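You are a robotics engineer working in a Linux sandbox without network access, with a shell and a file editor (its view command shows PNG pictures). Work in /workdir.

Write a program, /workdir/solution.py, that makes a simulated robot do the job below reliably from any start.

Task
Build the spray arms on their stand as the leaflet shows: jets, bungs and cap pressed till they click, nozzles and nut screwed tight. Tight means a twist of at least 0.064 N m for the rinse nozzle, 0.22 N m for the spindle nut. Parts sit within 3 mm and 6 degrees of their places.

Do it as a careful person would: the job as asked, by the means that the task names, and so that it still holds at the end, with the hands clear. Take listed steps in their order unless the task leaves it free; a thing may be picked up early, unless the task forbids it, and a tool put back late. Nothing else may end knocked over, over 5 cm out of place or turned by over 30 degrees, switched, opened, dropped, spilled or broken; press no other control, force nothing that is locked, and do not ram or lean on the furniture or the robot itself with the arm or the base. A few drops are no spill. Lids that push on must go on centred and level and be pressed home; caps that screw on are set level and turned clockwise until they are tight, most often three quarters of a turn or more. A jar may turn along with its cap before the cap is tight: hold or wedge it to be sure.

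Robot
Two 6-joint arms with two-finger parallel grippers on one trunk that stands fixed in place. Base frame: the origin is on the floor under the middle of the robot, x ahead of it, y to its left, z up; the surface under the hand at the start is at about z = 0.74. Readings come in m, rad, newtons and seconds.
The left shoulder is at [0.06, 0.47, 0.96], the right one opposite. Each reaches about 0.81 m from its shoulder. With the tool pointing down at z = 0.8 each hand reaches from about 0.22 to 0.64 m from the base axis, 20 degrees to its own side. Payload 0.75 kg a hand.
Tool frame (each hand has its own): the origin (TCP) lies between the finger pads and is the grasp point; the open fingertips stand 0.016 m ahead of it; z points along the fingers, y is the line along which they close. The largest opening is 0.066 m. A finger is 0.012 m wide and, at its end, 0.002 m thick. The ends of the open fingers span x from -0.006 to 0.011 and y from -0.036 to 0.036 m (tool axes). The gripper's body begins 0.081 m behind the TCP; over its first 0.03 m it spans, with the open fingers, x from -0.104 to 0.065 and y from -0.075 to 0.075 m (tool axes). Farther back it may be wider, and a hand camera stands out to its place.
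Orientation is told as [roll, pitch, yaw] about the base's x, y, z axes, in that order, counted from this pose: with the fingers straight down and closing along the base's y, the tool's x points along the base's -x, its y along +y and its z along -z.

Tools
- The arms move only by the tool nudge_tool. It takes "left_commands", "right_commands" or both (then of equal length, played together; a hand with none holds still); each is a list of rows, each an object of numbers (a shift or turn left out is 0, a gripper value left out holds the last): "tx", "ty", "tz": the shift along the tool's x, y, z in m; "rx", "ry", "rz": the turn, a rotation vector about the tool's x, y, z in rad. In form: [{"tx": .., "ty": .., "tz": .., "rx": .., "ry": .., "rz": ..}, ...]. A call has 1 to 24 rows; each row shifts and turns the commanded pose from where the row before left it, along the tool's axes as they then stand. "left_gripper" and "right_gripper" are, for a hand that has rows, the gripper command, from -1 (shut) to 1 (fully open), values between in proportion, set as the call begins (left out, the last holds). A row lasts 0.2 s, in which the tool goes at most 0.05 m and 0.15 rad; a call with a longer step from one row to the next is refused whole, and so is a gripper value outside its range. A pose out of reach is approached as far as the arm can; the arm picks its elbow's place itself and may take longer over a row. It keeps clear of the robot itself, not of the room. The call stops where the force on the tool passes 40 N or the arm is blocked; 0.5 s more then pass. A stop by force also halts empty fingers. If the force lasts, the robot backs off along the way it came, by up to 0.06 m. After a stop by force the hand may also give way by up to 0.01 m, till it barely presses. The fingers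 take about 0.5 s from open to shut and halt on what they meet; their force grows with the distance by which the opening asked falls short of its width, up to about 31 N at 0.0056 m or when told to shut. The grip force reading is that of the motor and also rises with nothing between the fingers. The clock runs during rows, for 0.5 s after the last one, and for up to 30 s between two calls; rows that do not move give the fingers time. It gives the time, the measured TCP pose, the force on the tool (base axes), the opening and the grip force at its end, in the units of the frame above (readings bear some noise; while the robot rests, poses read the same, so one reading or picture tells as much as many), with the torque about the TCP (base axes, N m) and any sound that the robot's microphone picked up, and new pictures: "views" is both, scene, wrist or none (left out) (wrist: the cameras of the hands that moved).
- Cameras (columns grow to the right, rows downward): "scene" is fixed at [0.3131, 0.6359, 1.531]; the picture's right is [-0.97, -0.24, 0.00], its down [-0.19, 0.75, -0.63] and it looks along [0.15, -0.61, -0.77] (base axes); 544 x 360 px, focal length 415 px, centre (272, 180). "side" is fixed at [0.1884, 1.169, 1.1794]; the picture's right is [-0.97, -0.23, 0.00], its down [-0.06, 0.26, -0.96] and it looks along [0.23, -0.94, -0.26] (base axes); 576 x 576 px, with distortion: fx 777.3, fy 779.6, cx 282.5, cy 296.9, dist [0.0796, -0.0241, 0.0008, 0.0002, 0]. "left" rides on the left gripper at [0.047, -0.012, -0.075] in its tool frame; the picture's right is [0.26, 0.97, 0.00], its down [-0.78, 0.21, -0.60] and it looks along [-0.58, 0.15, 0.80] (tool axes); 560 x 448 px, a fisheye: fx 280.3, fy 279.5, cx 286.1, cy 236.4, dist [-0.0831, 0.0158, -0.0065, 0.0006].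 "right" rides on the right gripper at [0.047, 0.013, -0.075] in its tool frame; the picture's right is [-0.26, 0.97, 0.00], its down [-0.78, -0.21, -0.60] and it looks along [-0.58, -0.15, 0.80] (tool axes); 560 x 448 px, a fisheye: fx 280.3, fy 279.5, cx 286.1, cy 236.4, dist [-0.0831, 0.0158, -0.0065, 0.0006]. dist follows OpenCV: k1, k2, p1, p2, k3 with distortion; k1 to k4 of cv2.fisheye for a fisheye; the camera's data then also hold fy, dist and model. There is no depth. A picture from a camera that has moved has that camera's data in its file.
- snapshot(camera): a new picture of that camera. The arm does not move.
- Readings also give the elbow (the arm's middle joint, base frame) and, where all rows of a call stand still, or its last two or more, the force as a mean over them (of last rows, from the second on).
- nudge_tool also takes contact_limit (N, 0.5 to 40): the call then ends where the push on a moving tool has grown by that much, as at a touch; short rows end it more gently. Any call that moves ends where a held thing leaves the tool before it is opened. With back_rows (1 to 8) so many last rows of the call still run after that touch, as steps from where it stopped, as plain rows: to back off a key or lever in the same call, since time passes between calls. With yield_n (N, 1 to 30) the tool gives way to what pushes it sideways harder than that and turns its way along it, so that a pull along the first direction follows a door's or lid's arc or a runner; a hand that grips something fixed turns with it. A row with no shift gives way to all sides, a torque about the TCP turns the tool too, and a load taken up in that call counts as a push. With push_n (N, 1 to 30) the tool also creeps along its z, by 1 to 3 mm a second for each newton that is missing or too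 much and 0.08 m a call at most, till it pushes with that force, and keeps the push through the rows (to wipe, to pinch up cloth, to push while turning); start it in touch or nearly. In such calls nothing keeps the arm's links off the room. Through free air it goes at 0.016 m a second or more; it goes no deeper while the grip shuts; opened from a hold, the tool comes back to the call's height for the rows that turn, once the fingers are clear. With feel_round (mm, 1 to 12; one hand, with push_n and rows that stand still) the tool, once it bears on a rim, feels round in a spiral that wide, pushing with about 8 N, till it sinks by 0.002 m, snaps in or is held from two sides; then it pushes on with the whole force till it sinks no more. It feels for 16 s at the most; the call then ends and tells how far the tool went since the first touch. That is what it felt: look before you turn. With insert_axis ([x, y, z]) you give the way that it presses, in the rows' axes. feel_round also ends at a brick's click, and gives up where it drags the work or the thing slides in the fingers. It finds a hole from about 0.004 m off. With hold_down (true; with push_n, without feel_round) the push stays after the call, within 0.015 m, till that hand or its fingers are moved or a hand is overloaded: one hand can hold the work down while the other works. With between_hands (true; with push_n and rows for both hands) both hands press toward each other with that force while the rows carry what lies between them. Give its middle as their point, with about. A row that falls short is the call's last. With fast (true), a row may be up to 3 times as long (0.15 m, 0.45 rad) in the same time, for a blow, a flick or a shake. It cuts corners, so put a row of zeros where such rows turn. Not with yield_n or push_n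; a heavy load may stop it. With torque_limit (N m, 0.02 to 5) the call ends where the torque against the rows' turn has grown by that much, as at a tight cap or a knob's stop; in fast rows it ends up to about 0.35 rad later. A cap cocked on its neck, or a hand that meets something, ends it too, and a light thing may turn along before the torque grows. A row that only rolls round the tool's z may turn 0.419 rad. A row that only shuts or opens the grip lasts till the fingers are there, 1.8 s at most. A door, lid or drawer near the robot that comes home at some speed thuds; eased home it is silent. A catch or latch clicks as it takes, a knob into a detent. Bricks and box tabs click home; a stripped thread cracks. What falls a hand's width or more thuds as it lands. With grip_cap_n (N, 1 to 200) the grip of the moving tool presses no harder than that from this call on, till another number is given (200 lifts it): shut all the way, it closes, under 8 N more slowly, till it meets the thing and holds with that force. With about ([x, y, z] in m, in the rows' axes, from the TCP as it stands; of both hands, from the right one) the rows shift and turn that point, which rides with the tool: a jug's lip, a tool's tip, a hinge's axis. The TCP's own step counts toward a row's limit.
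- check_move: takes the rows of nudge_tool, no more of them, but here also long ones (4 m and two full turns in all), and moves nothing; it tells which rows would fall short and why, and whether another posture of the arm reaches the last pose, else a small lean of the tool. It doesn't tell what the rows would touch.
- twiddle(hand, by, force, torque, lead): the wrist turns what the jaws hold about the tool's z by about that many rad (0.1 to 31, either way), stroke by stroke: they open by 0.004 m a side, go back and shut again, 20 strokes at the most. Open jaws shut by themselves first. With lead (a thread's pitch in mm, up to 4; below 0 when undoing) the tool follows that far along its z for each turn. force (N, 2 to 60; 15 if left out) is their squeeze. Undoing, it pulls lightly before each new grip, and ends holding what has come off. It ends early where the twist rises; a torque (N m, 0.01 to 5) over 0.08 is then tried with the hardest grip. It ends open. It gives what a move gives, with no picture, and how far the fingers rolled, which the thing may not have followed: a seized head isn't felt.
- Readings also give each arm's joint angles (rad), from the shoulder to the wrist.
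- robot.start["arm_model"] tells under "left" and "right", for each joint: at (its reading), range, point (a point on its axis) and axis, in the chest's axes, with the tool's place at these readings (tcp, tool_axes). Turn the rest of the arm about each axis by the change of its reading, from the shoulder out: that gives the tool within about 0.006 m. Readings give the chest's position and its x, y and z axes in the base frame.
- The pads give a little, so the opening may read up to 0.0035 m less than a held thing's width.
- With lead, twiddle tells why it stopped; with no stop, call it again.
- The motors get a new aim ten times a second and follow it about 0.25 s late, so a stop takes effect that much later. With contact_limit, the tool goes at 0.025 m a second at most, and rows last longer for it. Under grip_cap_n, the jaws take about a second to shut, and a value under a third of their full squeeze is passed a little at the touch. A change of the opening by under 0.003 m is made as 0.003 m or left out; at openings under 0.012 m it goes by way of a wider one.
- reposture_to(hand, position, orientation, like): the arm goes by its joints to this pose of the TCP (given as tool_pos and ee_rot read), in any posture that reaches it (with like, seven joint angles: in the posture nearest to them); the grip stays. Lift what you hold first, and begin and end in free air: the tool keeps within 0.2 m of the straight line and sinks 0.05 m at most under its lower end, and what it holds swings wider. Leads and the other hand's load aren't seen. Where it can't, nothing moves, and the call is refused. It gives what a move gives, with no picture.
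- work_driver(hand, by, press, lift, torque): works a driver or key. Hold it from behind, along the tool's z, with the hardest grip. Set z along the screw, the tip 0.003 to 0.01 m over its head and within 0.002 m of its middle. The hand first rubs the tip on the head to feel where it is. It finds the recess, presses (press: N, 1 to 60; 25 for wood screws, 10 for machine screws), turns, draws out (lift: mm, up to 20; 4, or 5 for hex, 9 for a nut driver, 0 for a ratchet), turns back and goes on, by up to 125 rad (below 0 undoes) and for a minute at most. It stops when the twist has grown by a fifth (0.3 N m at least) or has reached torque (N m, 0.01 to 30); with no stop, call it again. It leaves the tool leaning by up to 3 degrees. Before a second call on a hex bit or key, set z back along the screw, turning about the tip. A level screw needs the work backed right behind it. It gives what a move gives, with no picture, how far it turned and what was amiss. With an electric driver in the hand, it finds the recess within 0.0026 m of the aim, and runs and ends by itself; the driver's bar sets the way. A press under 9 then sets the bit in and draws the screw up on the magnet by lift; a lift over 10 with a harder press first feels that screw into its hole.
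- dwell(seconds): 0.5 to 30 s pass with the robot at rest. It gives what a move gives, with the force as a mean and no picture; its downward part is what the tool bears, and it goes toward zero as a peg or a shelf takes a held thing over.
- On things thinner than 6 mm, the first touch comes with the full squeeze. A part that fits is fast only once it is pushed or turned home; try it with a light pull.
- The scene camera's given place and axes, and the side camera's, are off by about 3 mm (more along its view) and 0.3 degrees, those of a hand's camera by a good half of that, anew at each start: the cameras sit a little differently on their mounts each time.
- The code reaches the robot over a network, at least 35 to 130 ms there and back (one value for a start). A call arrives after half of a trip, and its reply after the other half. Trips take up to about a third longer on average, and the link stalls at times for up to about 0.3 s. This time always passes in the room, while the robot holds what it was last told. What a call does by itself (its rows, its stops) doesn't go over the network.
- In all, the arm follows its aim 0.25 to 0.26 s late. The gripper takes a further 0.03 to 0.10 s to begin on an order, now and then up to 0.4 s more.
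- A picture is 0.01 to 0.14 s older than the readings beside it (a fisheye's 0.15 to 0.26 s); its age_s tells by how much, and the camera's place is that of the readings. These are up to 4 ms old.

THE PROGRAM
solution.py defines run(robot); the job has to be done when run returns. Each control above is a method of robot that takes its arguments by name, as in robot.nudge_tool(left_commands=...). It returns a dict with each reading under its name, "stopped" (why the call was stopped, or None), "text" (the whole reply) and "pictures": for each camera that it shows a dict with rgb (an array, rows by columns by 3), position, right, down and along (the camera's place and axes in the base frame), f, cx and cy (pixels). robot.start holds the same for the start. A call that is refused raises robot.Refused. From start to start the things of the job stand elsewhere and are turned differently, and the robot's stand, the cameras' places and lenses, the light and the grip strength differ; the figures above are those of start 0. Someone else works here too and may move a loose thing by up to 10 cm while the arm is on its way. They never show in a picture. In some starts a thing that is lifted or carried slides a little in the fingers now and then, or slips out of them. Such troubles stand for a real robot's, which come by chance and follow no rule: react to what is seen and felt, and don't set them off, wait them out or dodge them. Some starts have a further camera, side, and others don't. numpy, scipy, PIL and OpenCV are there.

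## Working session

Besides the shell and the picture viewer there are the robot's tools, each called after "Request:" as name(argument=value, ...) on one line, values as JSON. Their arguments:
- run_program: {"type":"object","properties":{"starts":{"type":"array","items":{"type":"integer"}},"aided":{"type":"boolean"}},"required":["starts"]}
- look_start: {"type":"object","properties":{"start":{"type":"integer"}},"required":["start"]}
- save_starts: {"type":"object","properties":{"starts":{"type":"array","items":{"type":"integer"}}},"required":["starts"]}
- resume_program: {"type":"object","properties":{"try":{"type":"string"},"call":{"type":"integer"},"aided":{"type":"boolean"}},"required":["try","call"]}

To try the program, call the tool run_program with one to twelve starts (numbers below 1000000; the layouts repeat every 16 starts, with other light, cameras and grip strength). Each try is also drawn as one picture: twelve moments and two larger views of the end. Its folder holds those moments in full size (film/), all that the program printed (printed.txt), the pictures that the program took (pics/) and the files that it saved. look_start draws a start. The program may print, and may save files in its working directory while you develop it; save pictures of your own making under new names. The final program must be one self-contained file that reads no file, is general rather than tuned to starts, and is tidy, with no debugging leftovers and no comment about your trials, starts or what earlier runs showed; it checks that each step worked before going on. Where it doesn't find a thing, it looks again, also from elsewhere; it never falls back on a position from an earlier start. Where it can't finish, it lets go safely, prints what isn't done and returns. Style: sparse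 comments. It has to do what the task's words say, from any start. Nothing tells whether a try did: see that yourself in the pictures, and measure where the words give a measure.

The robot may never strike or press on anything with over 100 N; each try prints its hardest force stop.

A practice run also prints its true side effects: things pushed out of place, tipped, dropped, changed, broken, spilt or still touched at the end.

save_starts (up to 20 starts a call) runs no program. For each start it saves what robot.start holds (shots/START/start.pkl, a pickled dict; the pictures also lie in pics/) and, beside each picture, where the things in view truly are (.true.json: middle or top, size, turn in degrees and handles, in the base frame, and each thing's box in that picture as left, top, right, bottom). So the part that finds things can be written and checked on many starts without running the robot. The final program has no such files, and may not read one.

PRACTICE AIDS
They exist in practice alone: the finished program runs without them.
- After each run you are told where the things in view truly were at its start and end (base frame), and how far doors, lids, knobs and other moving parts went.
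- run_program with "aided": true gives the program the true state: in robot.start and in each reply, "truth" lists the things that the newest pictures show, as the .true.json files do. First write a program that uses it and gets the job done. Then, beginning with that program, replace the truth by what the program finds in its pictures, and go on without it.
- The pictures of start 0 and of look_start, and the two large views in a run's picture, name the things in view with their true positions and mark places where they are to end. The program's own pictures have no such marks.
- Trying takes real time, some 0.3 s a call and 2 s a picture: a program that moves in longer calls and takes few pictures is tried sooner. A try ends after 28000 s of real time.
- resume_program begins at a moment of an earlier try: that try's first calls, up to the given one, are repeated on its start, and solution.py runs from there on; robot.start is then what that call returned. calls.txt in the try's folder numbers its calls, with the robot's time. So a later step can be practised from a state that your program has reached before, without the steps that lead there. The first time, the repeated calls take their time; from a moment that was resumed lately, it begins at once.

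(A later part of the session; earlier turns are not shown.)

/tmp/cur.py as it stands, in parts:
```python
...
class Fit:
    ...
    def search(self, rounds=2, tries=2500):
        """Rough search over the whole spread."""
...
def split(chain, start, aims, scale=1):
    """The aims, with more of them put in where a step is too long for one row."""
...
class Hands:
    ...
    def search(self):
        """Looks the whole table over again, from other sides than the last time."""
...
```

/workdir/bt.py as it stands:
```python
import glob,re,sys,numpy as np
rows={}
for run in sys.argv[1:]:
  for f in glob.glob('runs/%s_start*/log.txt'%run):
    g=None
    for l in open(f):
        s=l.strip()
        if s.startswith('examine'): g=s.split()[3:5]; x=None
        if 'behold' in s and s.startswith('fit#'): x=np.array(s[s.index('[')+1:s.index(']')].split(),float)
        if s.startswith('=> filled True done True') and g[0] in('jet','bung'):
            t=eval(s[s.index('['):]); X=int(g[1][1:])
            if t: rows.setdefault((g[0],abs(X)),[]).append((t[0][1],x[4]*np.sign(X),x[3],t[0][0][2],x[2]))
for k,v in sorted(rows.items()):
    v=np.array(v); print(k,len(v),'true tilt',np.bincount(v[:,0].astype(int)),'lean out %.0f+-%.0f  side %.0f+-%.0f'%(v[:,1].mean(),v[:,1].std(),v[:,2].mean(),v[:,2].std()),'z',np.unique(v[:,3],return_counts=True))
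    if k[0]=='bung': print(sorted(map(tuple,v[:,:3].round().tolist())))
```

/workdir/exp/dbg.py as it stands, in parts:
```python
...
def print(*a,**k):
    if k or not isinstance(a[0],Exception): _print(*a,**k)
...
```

```bash
cd /workdir; python3 bt.py 028 2>&1 | cut -c1-420 | head -20; cat exp/e15.py; for f in runs/028_start*/log.txt; do echo $f; awk '/^place . goal bung|^press_again goal bung/{p=1} /^--- /{p=0} p' $f | grep -E "^place|^press|lead|heard|=>|sunk|worked|-> " | cut -c1-110 | head -40; done | head -150
```

```text
('bung', 136) 20 true tilt [2 7 6 2 2 1] lean out -5+-13  side -2+-12 z (array([792., 793., 794.]), array([ 1, 16,  3]))
[(0.0, -0.0, -1.0), (0.0, 7.0, 0.0), (1.0, -18.0, -1.0), (1.0, -14.0, 0.0), (1.0, 0.0, 13.0), (1.0, 2.0, -3.0), (1.0, 2.0, 4.0), (1.0, 3.0, 10.0), (1.0, 5.0, 10.0), (2.0, -25.0, 0.0), (2.0, -13.0, 8.0), (2.0, -12.0, -3.0), (2.0, -11.0, -3.0), (2.0, -3.0, -18.0), (2.0, 10.0, 22.0), (3.0, -29.0, -4.0), (3.0, -14.0, -3.0), (4.0, -18.0, -2.0), (4.0, 23.0, -26.0), (5.0, 10.0, -35.0)]
('jet', 40) 20 true tilt [20] lean out 0+-4  side 0+-3 z (array([793., 794.]), array([19,  1]))
('jet', 72) 20 true tilt [20] lean out 1+-3  side -2+-4 z (array([793.]), array([20]))
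('jet', 104) 20 true tilt [20] lean out 2+-3  side -1+-3 z (array([793.]), array([20]))
# insertion trials
_leaflet=leaflet
def leaflet():
    s=_leaflet(); return [s[0],s[1],s[3],s[2]]
RNG=np.random.default_rng(int(time.time()*1e3)%100000+os.getpid())
TR=open('trials.txt','w')
def rtz(a,point):
    d=apply(a.pose,point)-D.true_seat[:3,3]; r=unit((D.true_seat[:3,3]-a.chain.shoulder)*(1,1,0))
    return np.round(np.array([d@r,d@np.cross(EZ,r),d[2]])*1e3,2).tolist()
D.rec=None
_s2=Arm.sink
def sink2(a,p,d):
    if D.rec is not None: D.rec.append(rtz(a,p))
    _s2(a,p,d)
    if D.rec is not None: D.rec.append(rtz(a,p))
Arm.sink=sink2
_w=Arm.work_in
def work_in(a,p):
    _w(a,p)
    if D.rec is not None: D.rec.append(rtz(a,p)); say('worked',D.rec[-1])
Arm.work_in=work_in
_i2=Job.insert
def insert2(j,a,g,seat,f):
    global PECKS,CROSS
    if not g.carrier: return _i2(j,a,g,seat,f)
    r=unit((seat[:3,3]-a.chain.shoulder)*(1,1,0))
    for k in range(3):
        last=k==2 or getattr(g,'tested',0)
        off=0*r if last else r*RNG.uniform(-2.2,2.2)*MM+np.cross(EZ,r)*RNG.uniform(-1,1)*MM
        PECKS=4 if last else 1; D.true_seat=seat; D.rec=[]; s=seat.copy(); s[:3,3]+=off; before=j.held.T.copy()
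        ok=_i2(j,a,g,s,f); rec=D.rec; D.rec=None; PECKS=4
        row=dict(kind=g.kind.name,x=round(g.local[0,3]*1e3),last=bool(last),ok=bool(ok),rec=rec,cross=round(abs(a.pose[:3,1]@r),2),tilt=tiltof(a.pose),sound=a.sounds,side=a.side)
        if last:
            g.tested=1; CROSS=0.3-CROSS; _print(row,file=TR,flush=True); return ok
        up=frame(apply(seat,EZ*(g.entry+12*MM)),turn_between((a.pose@j.held.T)[:3,2],EZ)@(a.pose@j.held.T)[:3,:3])@inv(j.held.T)
        a.follow(a.line(up,0.008),rest=2,look=True,learn=False); eye=a.eye(); j.check_held(eye)
        row['pivot']=np.round(gap(j.held.T,before)*1e3,1).tolist(); _print(row,file=TR,flush=True)
        fit=j.locate(eye)
        if not fit: return False
        seat=fit.frames[g.carrier]@g.local
Job.insert=insert2
runs/028_start0/log.txt
place L goal bung x-136 z10  @193 465s
    lead [ 1.2 -0.4 -5.5] w20.5 g27 F[-7.  7.  9.]
    sunk [0.  1.  5.8]
    lead [ 1.9 -1.6 -5.9] w20.5 g28 F[-5.  4.  5.]
    sunk [0.2 0.9 5.9]
    lead [ 2.8 -1.6 -6.4] w20.5 g28 F[-6.  5.  8.]
    sunk [0.3 1.1 5.8]
    lead [ 3.9 -0.4 -6.5] w20.5 g28 F[-4.  3.  5.]
    sunk [-1.7  1.8  5.8]
    -> False [ 1.1 -2.2 19.5] [446,106,830 y-67 t0] w20.5 g28 F[ 4. -3. -2.]
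    lead [ 0.6 -0.  -8.3] w20.5 g28 F[-6.  6.  9.]
    sunk [0.1 0.8 4.8]
    -> False [-0.6 -2.2 19. ] [444,109,832 y-117 t3] w20.5 g27 F[ 1. -0. -2.]
    lead [ 1.  -0.3 -6.4] w20.5 g28 F[-6.  5.  7.]
    sunk [-0.7  0.4  5.4]
    -> True [-0.8  0.8  1.7] [446,110,814 y-167 t4] w20.5 g28 F[ 3. -1. 12.]
  heard snap stopped None @220
  lead [-1.7  0.5 -5.3] w20.5 g28 F[ 5. -3. 17.]
  lead [-0.1  0.3  0.4] w20.5 g27 F[1. 0. 6.]
    => filled True done True proud 0.0 [([451.0, 107.0, 793.0], 1, 114.0)]
place L goal bung x136 z10  @231 539s
    lead [ 1.1 -1.4 -7.7] w20.1 g26 F[-4.  8.  6.]
    sunk [-0.2  1.3  6. ]
    lead [ 3.6 -1.6 -3.7] w20.5 g26 F[-3.  7.  4.]
    sunk [-0.2  1.1  6.2]
    lead [ 2.1 -1.1 -4.7] w20.5 g26 F[-2.  1.  3.]
    sunk [0.2 1.8 6.7]
    lead [ 1.8 -1.5 -5.4] w20.1 g26 F[-4.  6.  5.]
    sunk [0.6 0.7 6. ]
    -> False [ 0.4 -0.2 22.5] [322,-133,831 y-67 t20] w20.1 g26 F[ 2. -5. -2.]
    lead [ 2.5 -0.9 -5.5] w20.5 g26 F[-1.  5.  5.]
    sunk [0.6 2.3 6.5]
    lead [ 2.  -2.1 -6.6] w20.5 g26 F[-4.  8.  6.]
    sunk [0.7 1.9 6.3]
    lead [ 1.7  0.2 -9.4] w20.5 g26 F[-1.  4.  6.]
    sunk [0.6 2.4 5.7]
    lead [ 1.6 -2.1 -5.5] w20.5 g26 F[-4.  7.  5.]
    sunk [-0.9  3.5  7. ]
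    -> False [ 0.8 -2.9 18.8] [319,-132,828 y-87 t20] w20.1 g26 F[ 3. -6. -1.]
    lead [ 0.4 -0.9 -8. ] w20.1 g25 F[-2.  5.  5.]
runs/028_start10/log.txt
place L goal bung x-136 z10  @226 500s
    lead [ 0.2  0.1 -7.6] w20.4 g28 F[-5.  4.  6.]
    sunk [-0.1  1.8  4.8]
    -> False [-0.8 -1.7 18.8] [461,135,828 y-89 t0] w20.4 g28 F[-0. -1. -2.]
    lead [ 3.2 -1.1 -5.2] w20.4 g28 F[-6.  5.  8.]
    sunk [1.  3.1 7. ]
    lead [ 0.5 -0.3 -6.6] w20.4 g28 F[-7.  6.  9.]
    sunk [0.4 0.8 5.4]
    -> False [-0.3 -0.2 19.9] [460,136,828 y-139 t0] w20.4 g28 F[ 0.  0. -2.]
    lead [ 1.  -0.3 -6.2] w20.4 g28 F[-7.  7. 10.]
    sunk [0.1 0.9 5.6]
      heard snap stopped stopped in row 2 (left hand): it sank and bears again, or is held from two sides; the
    -> True [-0.   0.5 -1.1] [469,141,807 y19 t0] w20.4 g28 F[-3.  2.  3.]
  lead [ 0.1 -0.1  0.1] w20.4 g28 F[ 2. -2.  4.]
    => filled True done True proud 0.0 [([462.0, 141.0, 793.0], 1, 2.0)]
place L goal bung x136 z10  @256 574s
    lead [ 1.1 -0.1 -6.2] w20.4 g26 F[-4.  5.  4.]
    sunk [0.3 1.  6.3]
    lead [ 2.2 -2.  -5.8] w20.4 g27 F[-6. 10.  6.]
    sunk [-0.   1.5  6.1]
    lead [ 3.4 -1.3 -5.1] w20.4 g27 F[-7. 10.  5.]
    sunk [0.5 1.5 6.3]
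    lead [ 2.  -0.7 -6.5] w20.4 g26 F[-3.  7.  6.]
    sunk [0.3 0.4 6.2]
    -> False [-0.9 -0.4 20.9] [419,-127,830 y-49 t35] w20.4 g27 F[ 0. -0. -2.]
    lead [ 2.6 -0.8 -4.9] w20.4 g26 F[-8. 10.  6.]
    sunk [0.  1.7 6.7]
    lead [ 1.6  0.  -6.3] w20.4 g26 F[-4.  6.  5.]
    sunk [0.  1.  6.1]
    lead [ 3.1 -0.1 -6. ] w20.4 g26 F[-5.  8.  4.]
    sunk [-0.   1.4  6.1]
    lead [ 3.1 -1.6 -5.2] w20.4 g27 F[-5.  8.  5.]
    sunk [0.  1.4 6.4]
    -> False [-0.4  1.6 21.4] [422,-127,830 y-78 t36] w20.4 g26 F[ 1. -2. -3.]
    lead [ 0.4 -2.2 -3.7] w20.4 g27 F[-8. 12.  7.]
    sunk [1.2 0.6 7.5]
      heard None stopped stopped in row 2 (left hand): it sank and bears again, or is held from two sides; the
    -> True [ 1.2 -0.8  1.5] [419,-129,810 y-49 t37] w20.4 g28 F[ 1. -1.  3.]
  lead [-0.4  0.3 -1.1] w20.4 g27 F[ 0. -0. 11.]
  heard snap stopped None @297
runs/028_start12/log.txt
place L goal bung x136 z10  @302 683s
    lead [ 0.7 -1.6 -4.6] w20.5 g24 F[-5. 11.  7.]
    sunk [0.4 1.  7.8]
    lead [ 1.9 -1.1 -3.6] w20.5 g24 F[-6. 10.  6.]
    sunk [0.3 0.6 7.4]
    lead [ 2.  -1.1 -5.6] w20.5 g24 F[-5.  8.  7.]
    sunk [0.3 0.7 7. ]
    lead [ 1.7 -1.8 -6.4] w20.5 g23 F[-4.  8.  6.]
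    sunk [-0.   0.6  6.5]
    -> False [ 1.1  0.6 24.1] [368,-143,832 y-78 t30] w20.5 g24 F[ 3. -6. -2.]
    lead [ 1.4 -1.3 -3. ] w20.5 g25 F[-7. 11.  8.]
    sunk [1.5 1.9 8.2]
    lead [ 1.6 -2.4 -4.4] w20.5 g24 F[-3.  4.  5.]
    sunk [3.1 2.7 7.7]
    lead [ 0.6 -0.  -5. ] w20.5 g24 F[-3.  6.  5.]
    sunk [0.7 1.9 7.1]
    lead [ 2.6 -1.6 -5.6] w20.5 g24 F[-1.  2.  4.]
    sunk [1.  1.8 6.9]
    -> False [-2.7 -1.6 16.1] [365,-139,824 y-48 t30] w20.5 g24 F[ 3. -5. -2.]
    lead [ 1.9 -1.  -5.2] w20.5 g24 F[-4.  7.  5.]
    sunk [0.1 1.2 6.1]
      heard None stopped stopped in row 2 (left hand): it sank and bears again, or is held from two sides; the
      heard None stopped stopped in row 2 (left hand): it sank and bears again, or is held from two sides; the
    -> True [1.2 1.6 4.2] [368,-140,812 y-89 t39] w20.5 g24 F[-0.  1.  0.]
  lead [-1.6  0.5 -3.4] w20.5 g24 F[ 1. -4. 10.]
  heard snap stopped None @347
  lead [-0.7  0.5 -4.4] w20.5 g24 F[  4. -10.  13.]
  lead [0.9 0.  3.1] w20.5 g24 F[-1. -0. -1.]
    => filled True done True proud 0.0 [([374.0, -145.0, 793.0], 1, -12.0)]
place L goal bung x-136 z10  @358 810s
    lead [ 1.5 -0.4 -4.9] w20.5 g25 F[-7.  7. 12.]
    sunk [0.3 1.  6.8]
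    lead [ 1.8 -0.4 -6. ] w20.5 g25 F[-8.  7. 12.]
    sunk [-0.2  0.4  6. ]
    lead [ 2.2  0.3 -6. ] w20.5 g25 F[-8.  5. 10.]
    sunk [0.  0.4 6.2]
    lead [ 2.6 -0.6 -5.7] w20.5 g25 F[-4.  4.  7.]
    sunk [0.  0.3 5.9]
    -> False [-0.8 -0.5 18.9] [408,141,818 y-268 t-55] w20.5 g25 F[ 2. -1. -3.]
    lead [ 0.2 -0.3 -6.5] w20.5 g25 F[-6.  5.  9.]
runs/028_start15/log.txt
place L goal bung x136 z10  @232 562s
    lead [ 2.6 -0.9 -6.3] w20.4 g28 F[-6.  5.  9.]
    sunk [-0.6 -1.9  5.7]
    lead [ 1.7 -0.9 -6.2] w20.4 g29 F[-6.  5.  8.]
    sunk [-0.6 -1.7  5.7]
    lead [ 2.5 -0.5 -5. ] w20.4 g29 F[-5.  5.  7.]
    sunk [-0.5 -1.9  5.7]
    lead [ 2.2 -0.9 -6.8] w20.4 g28 F[-5.  4.  7.]
    sunk [-0.5 -1.2  5.8]
    -> False [-0.3  2.  18.9] [444,76,824 y-266 t-36] w20.4 g29 F[ 3. -4. -2.]
    lead [ 0.4  0.2 -6.7] w20.4 g28 F[-6.  4.  8.]
    sunk [-0.6 -1.9  5.5]
    -> False [ 0.3  0.3 19. ] [452,74,823 y54 t-35] w20.4 g28 F[ 2. -2. -2.]
    lead [ 2.9 -2.2 -5.4] w20.4 g28 F[-3.  4.  9.]
    sunk [-2.1 -3.3  7.2]
    -> False [ 0.3 -0.4 19.1] [436,65,825 y-187 t-34] w20.4 g28 F[ 2. -4. -2.]
    lead [ 1.5 -0.1 -8.6] w20.4 g28 F[-7.  7. 11.]
    sunk [-0.8 -1.7  4.3]
    -> True [-1.  -1.9  4.3] [438,69,807 y-216 t-46] w20.4 g28 F[-4.  5.  8.]
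  lead [-1.3  1.1 -5.4] w20.4 g28 F[ 3. -3. 13.]
  heard snap stopped None @272
  lead [-2.4  1.  -4. ] w20.4 g29 F[ 7. -7. 16.]
  lead [ 0.3 -0.3 -0.1] w20.4 g28 F[-1.  1.  3.]
    => filled True done True proud 0.0 [([444.0, 68.0, 793.0], 2, 66.0)]
place R goal bung x-136 z10  @305 765s
    lead [ 1.5  0.3 -7.9] w20.4 g28 F[-4. -4. 10.]
```

```bash
cd /workdir; cat > bs.py <<'E'
import glob,sys,re
for run in sys.argv[1:]:
  for f in sorted(glob.glob('runs/%s_start*/log.txt'%run)):
    out=[];on=False
    for l in open(f):
        s=l.strip()
        if re.match(r'(place . goal bung|press_again goal bung)',s): on=True; out.append('\n   '+('P' if s[1]=='l' else 'T')+s.split()[-4] if s[1]=='l' else '\n     T'); continue
        if s.startswith('---'): on=False
        if not on: continue
        if s.startswith('-> True'): out.append('in'+s[7:s.index(']')+1]+' '+re.search(r't-?\d+\]',s).group(0)[:-1]); lead=True
        elif s.startswith('-> False'): out.append('x')
        elif s.startswith('heard snap'): out.append('SNAP')
        elif l.startswith('  lead'): out.append('F'+s.split()[-1].strip('.]').split('[')[-1])
        elif s.startswith('=>'): out.append('=>'+s.split('proud')[1].replace('.0','')[:60])
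    print(f[5:-8],' '.join(out))
E
python3 bs.py 029 028 | cut -c1-200 | grep -v "^ *P.*x x x x"
```

```text
029_start0 
   Px-136 x x in [-0.5 -1.2  3.3] t0 SNAP F12 F6 => 0 [([371, 135, 793], 3, 157)] 
   Px136 x x x in [ 1.2 -0.4  2.6] t24 SNAP F16 F1 => 0 [([323, -131, 793], 2, 56)]
029_start1 
   Px-136 x x in [-1.4 -2.2  3.3] t25 SNAP F15 F4 => 0 [([421, -100, 793], 3, 40)]
029_start11 
   Px136 x x SNAP in [ 0.7  0.6 -1.2] t46 F2 => 0 [([340, -165, 793], 3, -125)]
029_start12 
     T F6 F16 F19 F23 F28 F34 F4 => 3.4 [([379, -138, 797], 11, 65)] 
     T F8 F19 F23 F28 F31 SNAP F31 F5 => 0 [([379, -140, 793], 1, 65)]
029_start13 
   Px-136 in [1.7 2.1 3.6] t0 x in [-0.5 -0.4  3.3] t0 F16 SNAP F17 F5 => 0 [([340, 143, 793], 3, 2)] 
029_start14 
   Px-136 x x in [-0.3 -0.7  3.5] t1 SNAP F13 F-0 => 0 [([272, 18, 793], 4, 17)] 
     T F3 SNAP F16 F5 => 0 [([538, -32, 792], 0, 133)]
029_start2 
   Px136 x x x in [ 0.8 -1.   3.5] t-3 F10 SNAP F17 F5 => 0 [([342, 181, 792], 0, 52)] 
029_start4 
   Px-136 x in [-0.2  0.1  1.3] t0 in [0.1 0.4 3. ] t-1 SNAP F15 F0 => 0 [([248, -73, 793], 1, -70)] 
   Px136 in [-0.   0.5  1.9] t25 in [ 0.7 -0.3  2. ] t25 in [3.3 0.8 3.2] t24 F20 F24 F29 F36 
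     T F8 F20 F22 F28 F35 
     T F6 F19 F26 F29 
     T F8 F11 F15 F21 F25 F32 F3 => 0 [([509, -17, 800], 180, -48)] 
   Px136 x 
   Px136 x x in [0.7 2.3 0.7] t50 F13 SNAP F16 F2 => 0 [([516, -26, 793], 1, 112)]
029_start5 
   Px-136 x in [-0.8 -0.   3.3] t0 in [-1.  -1.   3.4] t0 SNAP F13 F5 => 0 [([288, 26, 793], 3, 131)] 
   Px136 x x x in [0.6 0.6 3.6] t-26 SNAP F13 F3 => 0 [([557, 6, 793], 3, -20)]
029_start6 
   Px-136 x x in [-0.3  0.3  3.5] t10 SNAP F12 F5 => 0 [([392, 174, 793], 4, 111)] 
   Px136 x x x in [-0.1 -1.6  3.1] t50 SNAP F17 F3 => 0 [([395, -96, 793], 1, -178)]
029_start7 
   Px-136 in [0.3 0.4 3.4] t-1 x in [-0.1  0.9  3.5] t-2 F14 SNAP F17 F4 => 0 [([352, 134, 793], 2, -4)] 
   Px136 x x x in [ 0.6 -0.7  3.4] t35 F15 F23 F26 F30 F36 F5 => 1.5 [([329, -135, 794], 5, 34)] 
     T F6 SNAP F14 F4 => 0 [([329, -136, 793], 0, 34)]
029_start9 
   Px136 x in [2.  0.2 3.5] t5 x in [ 1.  -0.9  3.3] t5 SNAP F16 F1 => 0 [([515, 106, 793], 3, 89)] 
028_start0 
   Px-136 x x in [-0.8  0.8  1.7] t4 SNAP F17 F6 => 0 [([451, 107, 793], 1, 114)] 
   Px136 x x in [1.1 2.  3.2] t22 SNAP F14 F3 => 0 [([327, -134, 793], 5, 52)]
028_start10 
   Px-136 x x SNAP in [-0.   0.5 -1.1] t0 F4 => 0 [([462, 141, 793], 1, 2)] 
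   Px136 x x in [ 1.2 -0.8  1.5] t37 F11 SNAP F14 F2 => 0 [([422, -128, 793], 4, -78)]
028_start12 
   Px136 x x in [1.2 1.6 4.2] t39 F10 SNAP F13 F-1 => 0 [([374, -145, 793], 1, -12)] 
   Px-136 x x SNAP in [-0.6  1.1 -1.7] t-56 F4 => 0 [([415, 124, 794], 3, 82)]
028_start15 
   Px136 x x x in [-1.  -1.9  4.3] t-46 F13 SNAP F16 F3 => 0 [([444, 68, 793], 2, 66)] 
   Px-136 in [ 0.7 -1.9  2.4] t-40 SNAP F16 F3 => 0 [([418, -201, 794], 4, 32)]
028_start2 
   Px136 x in [ 0.3 -2.4  1.1] t1 SNAP F11 F4 => 0 [([366, 170, 793], 2, 28)] 
   Px-136 x x in [-1.2 -0.9 -0.1] t28 F13 SNAP F14 F2 => 0 [([358, -102, 793], 2, -100)]
028_start3 
   Px-136 x x in [-0.1 -1.9  0.3] t2 F12 F14 SNAP F16 F-1 => 0 [([252, -7, 793], 1, 20)] 
   Px136 x x in [ 0.6 -1.1 -0. ] t45 F10 SNAP F15 F-2 => 0 [([522, -37, 793], 1, 135)]
028_start4 
   Px-136 in [ 0.  -0.3  2. ] t0 SNAP F16 F1 => 0 [([250, -74, 793], 1, -79)] 
   Px136 in [ 0.5 -1.7  2. ] t26 SNAP F15 F3 => 0 [([516, -26, 793], 3, 60)]
028_start5 
   Px-136 in [-0.6 -1.8  2.4] t0 SNAP F16 F6 => 0 [([270, 17, 793], 2, 61)] 
   Px136 x x in [-0.1 -0.5  2.3] t52 F10 SNAP F13 F-1 => 0 [([540, 1, 793], 1, 0)]
028_start7 
   Px-136 x x in [0.6 2.  4. ] t0 SNAP F18 F7 => 0 [([473, 92, 793], 2, -15)] 
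   Px136 x in [0.4 1.5 0.8] t1 SNAP F14 F3 => 0 [([457, -178, 793], 0, 51)]
028_start8 
   Px136 x x in [-0.2  1.8  0.5] t-47 F10 F17 F21 F25 F29 F2 => 2.9 [([534, 72, 797], 10, 137)] 
     T F5 SNAP F15 F4 => 0 [([534, 71, 792], 0, 136)] 
   Px-136 in [ 0.1 -2.   2.4] t46 F16 F23 F28 SNAP F34 F4 => 0 [([269, 11, 794], 2, 132)]
```

```bash
cd /workdir; python3 bs.py 032 | cut -c1-150 | head -110
```

```text
032_start1 
   Px136 in [ 0.6 -0.1  2.8] t5 => 0 [] 
   Px136 in [ 1.  -2.1  4. ] t10 => 0 [] 
   Px136 in [-0.3 -2.6  1.7] t-59 => 3.8 [([420, 161, 797], 8, 73)] 
     T F8 F18 F23 F26 F30 F31 F12 => 0 [] 
   Px136 in [ 0.4 -1.2  2. ] t-43 => 4.2 [([419, 161, 798], 8, 112)] 
     T F9 F19 F26 F26 F31 F9 => 0 [] 
   Px-136 in [0.2 0.1 2.2] t44 => 4.7 [([427, -109, 798], 1, -27)] 
     T F7 F18 F20 F25 F28 F30 F6 => 4.6 [([428, -107, 798], 13, -28)] 
     T F6 F15 F18 F24 F23 F32 F6 => 0 []
032_start10 
   Px136 in [1.  0.6 3.1] t1 => 0 [] 
   Px136 in [-0.2 -1.4  2.4] t29 => 4.3 [([418, 161, 799], 83, -95)] 
     T F9 F20 F25 F32 F12 => 0 [([419, 161, 799], 86, -91)] 
   Px136 
   Px136 
   Px136 
   Px-136 in [-0.4 -0.5  4. ] t35 => 4.8 [([446, -109, 798], 1, -35)] 
     T F6 F15 F18 F21 F24 F30 F4 => 3.3 [([446, -107, 797], 11, -34)] 
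     T F7 F17 F24 F29 F30 F35 F7 => 3.9 [([446, -107, 798], 13, -31)] 
     T F7 F18 F21 F29 F31 F35 F10 => 0 [] 
   Px-136 in [-0.6  0.   3.3] t41 => 0 [([445, -109, 801], 3, 135)] 
   Px-136 in [-0.3 -1.7  2.6] t1 => 0 [([444, -102, 801], 88, 163)] 
   Px136 in [ 0.7 -2.3  2.6] t60 => 4.1 [([422, 160, 798], 9, 158)] 
     T F8 F18 F21 F26 F27 F32 F8 => 4.4 [([423, 160, 798], 13, 153)] 
     T F6 F15 F19 F23 F29 F32 F5 => 0 [([433, 148, 801], 90, -139)]
032_start11 
   Px-136 in [-0.2 -0.1  4.2] t-1 => 0 [] 
   Px-136 in [-1.  -0.6  3.6] t50 => 0 [([395, 113, 798], 33, -155)] 
   Px-136 
   Px-136 in [-0.9  0.5  3.9] t-44 => 3.3 [([394, 114, 798], 70, -111)] 
     T F13 F23 F27 F33 F12 => 4.2 [([394, 114, 798], 71, -110)] 
     T F9 F18 F24 F30 F35 F10 => 3.9 [([394, 114, 798], 72, -112)] 
     T F8 F19 F26 F31 F9 => 3.1 [([395, 114, 798], 72, -114)] 
     T F10 F20 F27 F33 F10 => 3.9 [([395, 114, 798], 72, -113)] 
     T F10 F21 F25 F31 F10 => 4.1 [([395, 114, 798], 72, -115)] 
     T F8 F20 F26 F30 F37 F10 => 4.1 [([395, 114, 798], 72, -116)] 
     T F11 F23 F26 F34 F10 => 4.2 [([395, 114, 798], 72, -119)] 
     T F10 F21 F26 F32 F8 => 4.1 [([394, 116, 798], 72, -122)] 
     T F12 F23 F29 F33 F10 => 0 [([395, 115, 798], 72, -125)] 
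   Px-136 
   Px-136 
   Px136 in [0.  1.  4.1] t45 => 4.7 [([354, -155, 798], 1, -10)] 
     T F8 F17 F23 F24 F28 F32 F6 => 3.6 [([355, -154, 797], 11, -10)] 
     T F9 F22 F23 F26 F28 F33 F8 => 3.9 [([355, -155, 798], 11, -10)] 
     T F10 F20 F27 F28 F30 F33 F8 => 3.3 [([356, -154, 797], 11, -10)] 
     T F13 SNAP F13 F8 => 0 [([355, -155, 793], 2, -10)]
032_start12 
   Px136 in [ 0.4 -0.7  2.8] t29 => 0 [] 
   Px-136 in [-0.7 -0.1  4. ] t-55 => 0 [([422, 139, 800], 0, 8)] 
   Px-136 in [-0.6  1.2  3.9] t0 => 0 [([430, 133, 800], 58, 16)] 
   Px136 in [-0.1  1.1  3.1] t-44 => 0 [] 
   Px136 in [0.4 1.4 5.1] t50 => 0 [([382, -140, 801], 2, -52)] 
   Px136 in [0.5 0.1 3.1] t0 => 0 [([381, -143, 799], 72, -139)] 
     T F8 F19 F23 F26 F32 F6 => 4.9 [([425, 128, 798], 73, -58)] 
     T F8 F23 F25 F30 F34 F12 => 5.1 [([425, 128, 798], 73, -58)] 
     T F8 F20 F24 F25 F31 F35 F8 => 5.4 [([427, 128, 799], 73, -69)] 
     T F10 F20 F26 F33 F14 => 5 [([427, 128, 799], 74, -69)] 
     T F10 F21 F32 F12 => 4.8 [([425, 128, 799], 75, -68)] 
     T F9 F21 F28 F31 F35 F13 => 4.9 [([426, 128, 799], 75, -70)] 
     T F13 F18 F27 F28 F33 F8 => 4.8 [([427, 128, 799], 76, -78)] 
     T F9 F21 F22 F28 F32 F10 => 5.3 [([427, 128, 799], 74, -76)] 
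     T F11 F21 F28 F32 F11 => 5 [([426, 128, 799], 75, -77)] 
     T F12 F22 F28 F29 F36 F14 => 4.8 [([426, 128, 799], 76, -78)] 
     T F9 F20 F25 F34 F12 => 4.9 [([427, 128, 799], 76, -79)]
032_start13 
032_start14 
   Px-136 in [-0.3 -0.6  4.3] t-1 => 3.2 [([268, 18, 798], 72, 38)] 
     T F10 F20 F27 F30 F31 F37 F8 => 4.7 [([269, 18, 798], 72, 46)] 
     T F8 F20 F27 F30 F34 F11 => 4.8 [([269, 19, 799], 76, 45)] 
     T F11 F23 F28 F33 F11 => 0 [([269, 18, 798], 74, 42)] 
   Px-136 
   Px-136 
   Px-136 
   Px-136 
   Px-136 in [-0.4 -0.4  2.9] t5 => 6.6 [([275, 18, 799], 86, -102)] 
     T F8 F19 F26 F32 F8 => 3.2 [([275, 17, 799], 87, -102)] 
     T F12 F22 F26 F30 F35 F11 => 3.4 [([275, 16, 799], 90, -100)] 
     T F9 F18 F25 F29 F35 F6 => 3.3 [([275, 17, 799], 90, -100)] 
     T F8 F20 F27 F30 F37 F12 => 3.1 [([275, 16, 799], 90, -100)] 
     T F8 F21 F24 F34 F13 => 0 [([274, 17, 798], 90, -100)]
032_start15 
   Px136 in [0.5 0.1 3.1] t37 => 4 [([445, 67, 798], 37, -41)] 
     T F10 F14 F5 => 0 [([445, 56, 750], 180, -157)] 
   Px136 in [-0.1  0.8  3.6] t-49 => 0 [([448, 67, 801], 5, -82), ([445, 56, 750], 180, -157)] 
   Px136 in [-0.9  1.3  2.5] t7 => 0 [([447, 67, 799], 42, -146), ([445, 56, 750], 180, -157)]
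032_start4 
   Px-136 in [ 0.1 -1.6  3.5] t-1 => 5 [([242, -58, 798], 72, -31)] 
     T F1 F0 F-2 => 0 [] 
   Px-136 in [0.  2.  2.5] t-1 => 4 [([248, -58, 797], 28, 153)] 
     T F1 F1 F1 F-2 => 0 [] 
   Px136 in [0.7 0.9 3.4] t47 => 2.9 [([514, -34, 801], 115, -103)] 
     T F7 F18 F24 F27 F30 F36 F9 => 3 [([513, -36, 800], 110, -95)] 
     T F7 F18 F26 F31 F33 F8 => 3.3 [([514, -35, 800], 119, -100)] 
     T F5 F16 F22 F26 F29 F33 F8 => 2.9 [([514, -35, 801], 129, -110)] 
     T F6 F15 F20 F22 F27 F30 F2 => 5.4 [([516, -33, 801], 151, -113)] 
     T F6 F18 F24 F27 F32 F6 => 0 [([520, -28, 800], 180, -115)] 
   Px-136 in [0.3 0.6 1.6] t23 => 2.4 [([245, -59, 800], 180, 16)] 
     T F11 F22 F29 F32 F18 => 2.2 [([247, -58, 800], 180, 16)] 
     T F14 F24 F32 F15 => 0 [([248, -54, 800], 180, 17)] 
   Px-136 in [ 0.1 -0.1  1.1] t-11 => 1.8 [([247, -58, 800], 180, -12)] 
     T F18 F25 F35 F16 => 0 [([249, -51, 800], 180, -12)] 
     T F12 F22 F26 F33 F14 => 0 [([249, -48, 800], 180, -12)]
032_start6 
032_start7 
   Px-136 in [-0.   1.3  3.3] t0 => 0 [([445, 105, 799], 45, 1)] 
   Px-136 in [-0.9  0.9  4.5] t29 => 0 [] 
   Px-136 in [-0.2  0.2  1.7] t50 => 3.8 [([448, 102, 798], 6, 20)] 
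     T F7 F16 F21 F26 F27 F31 F9 => 3 [([449, 103, 797], 10, 19)] 
     T F8 SNAP F15 F4 => 0 [([448, 104, 792], 1, 20)]
```

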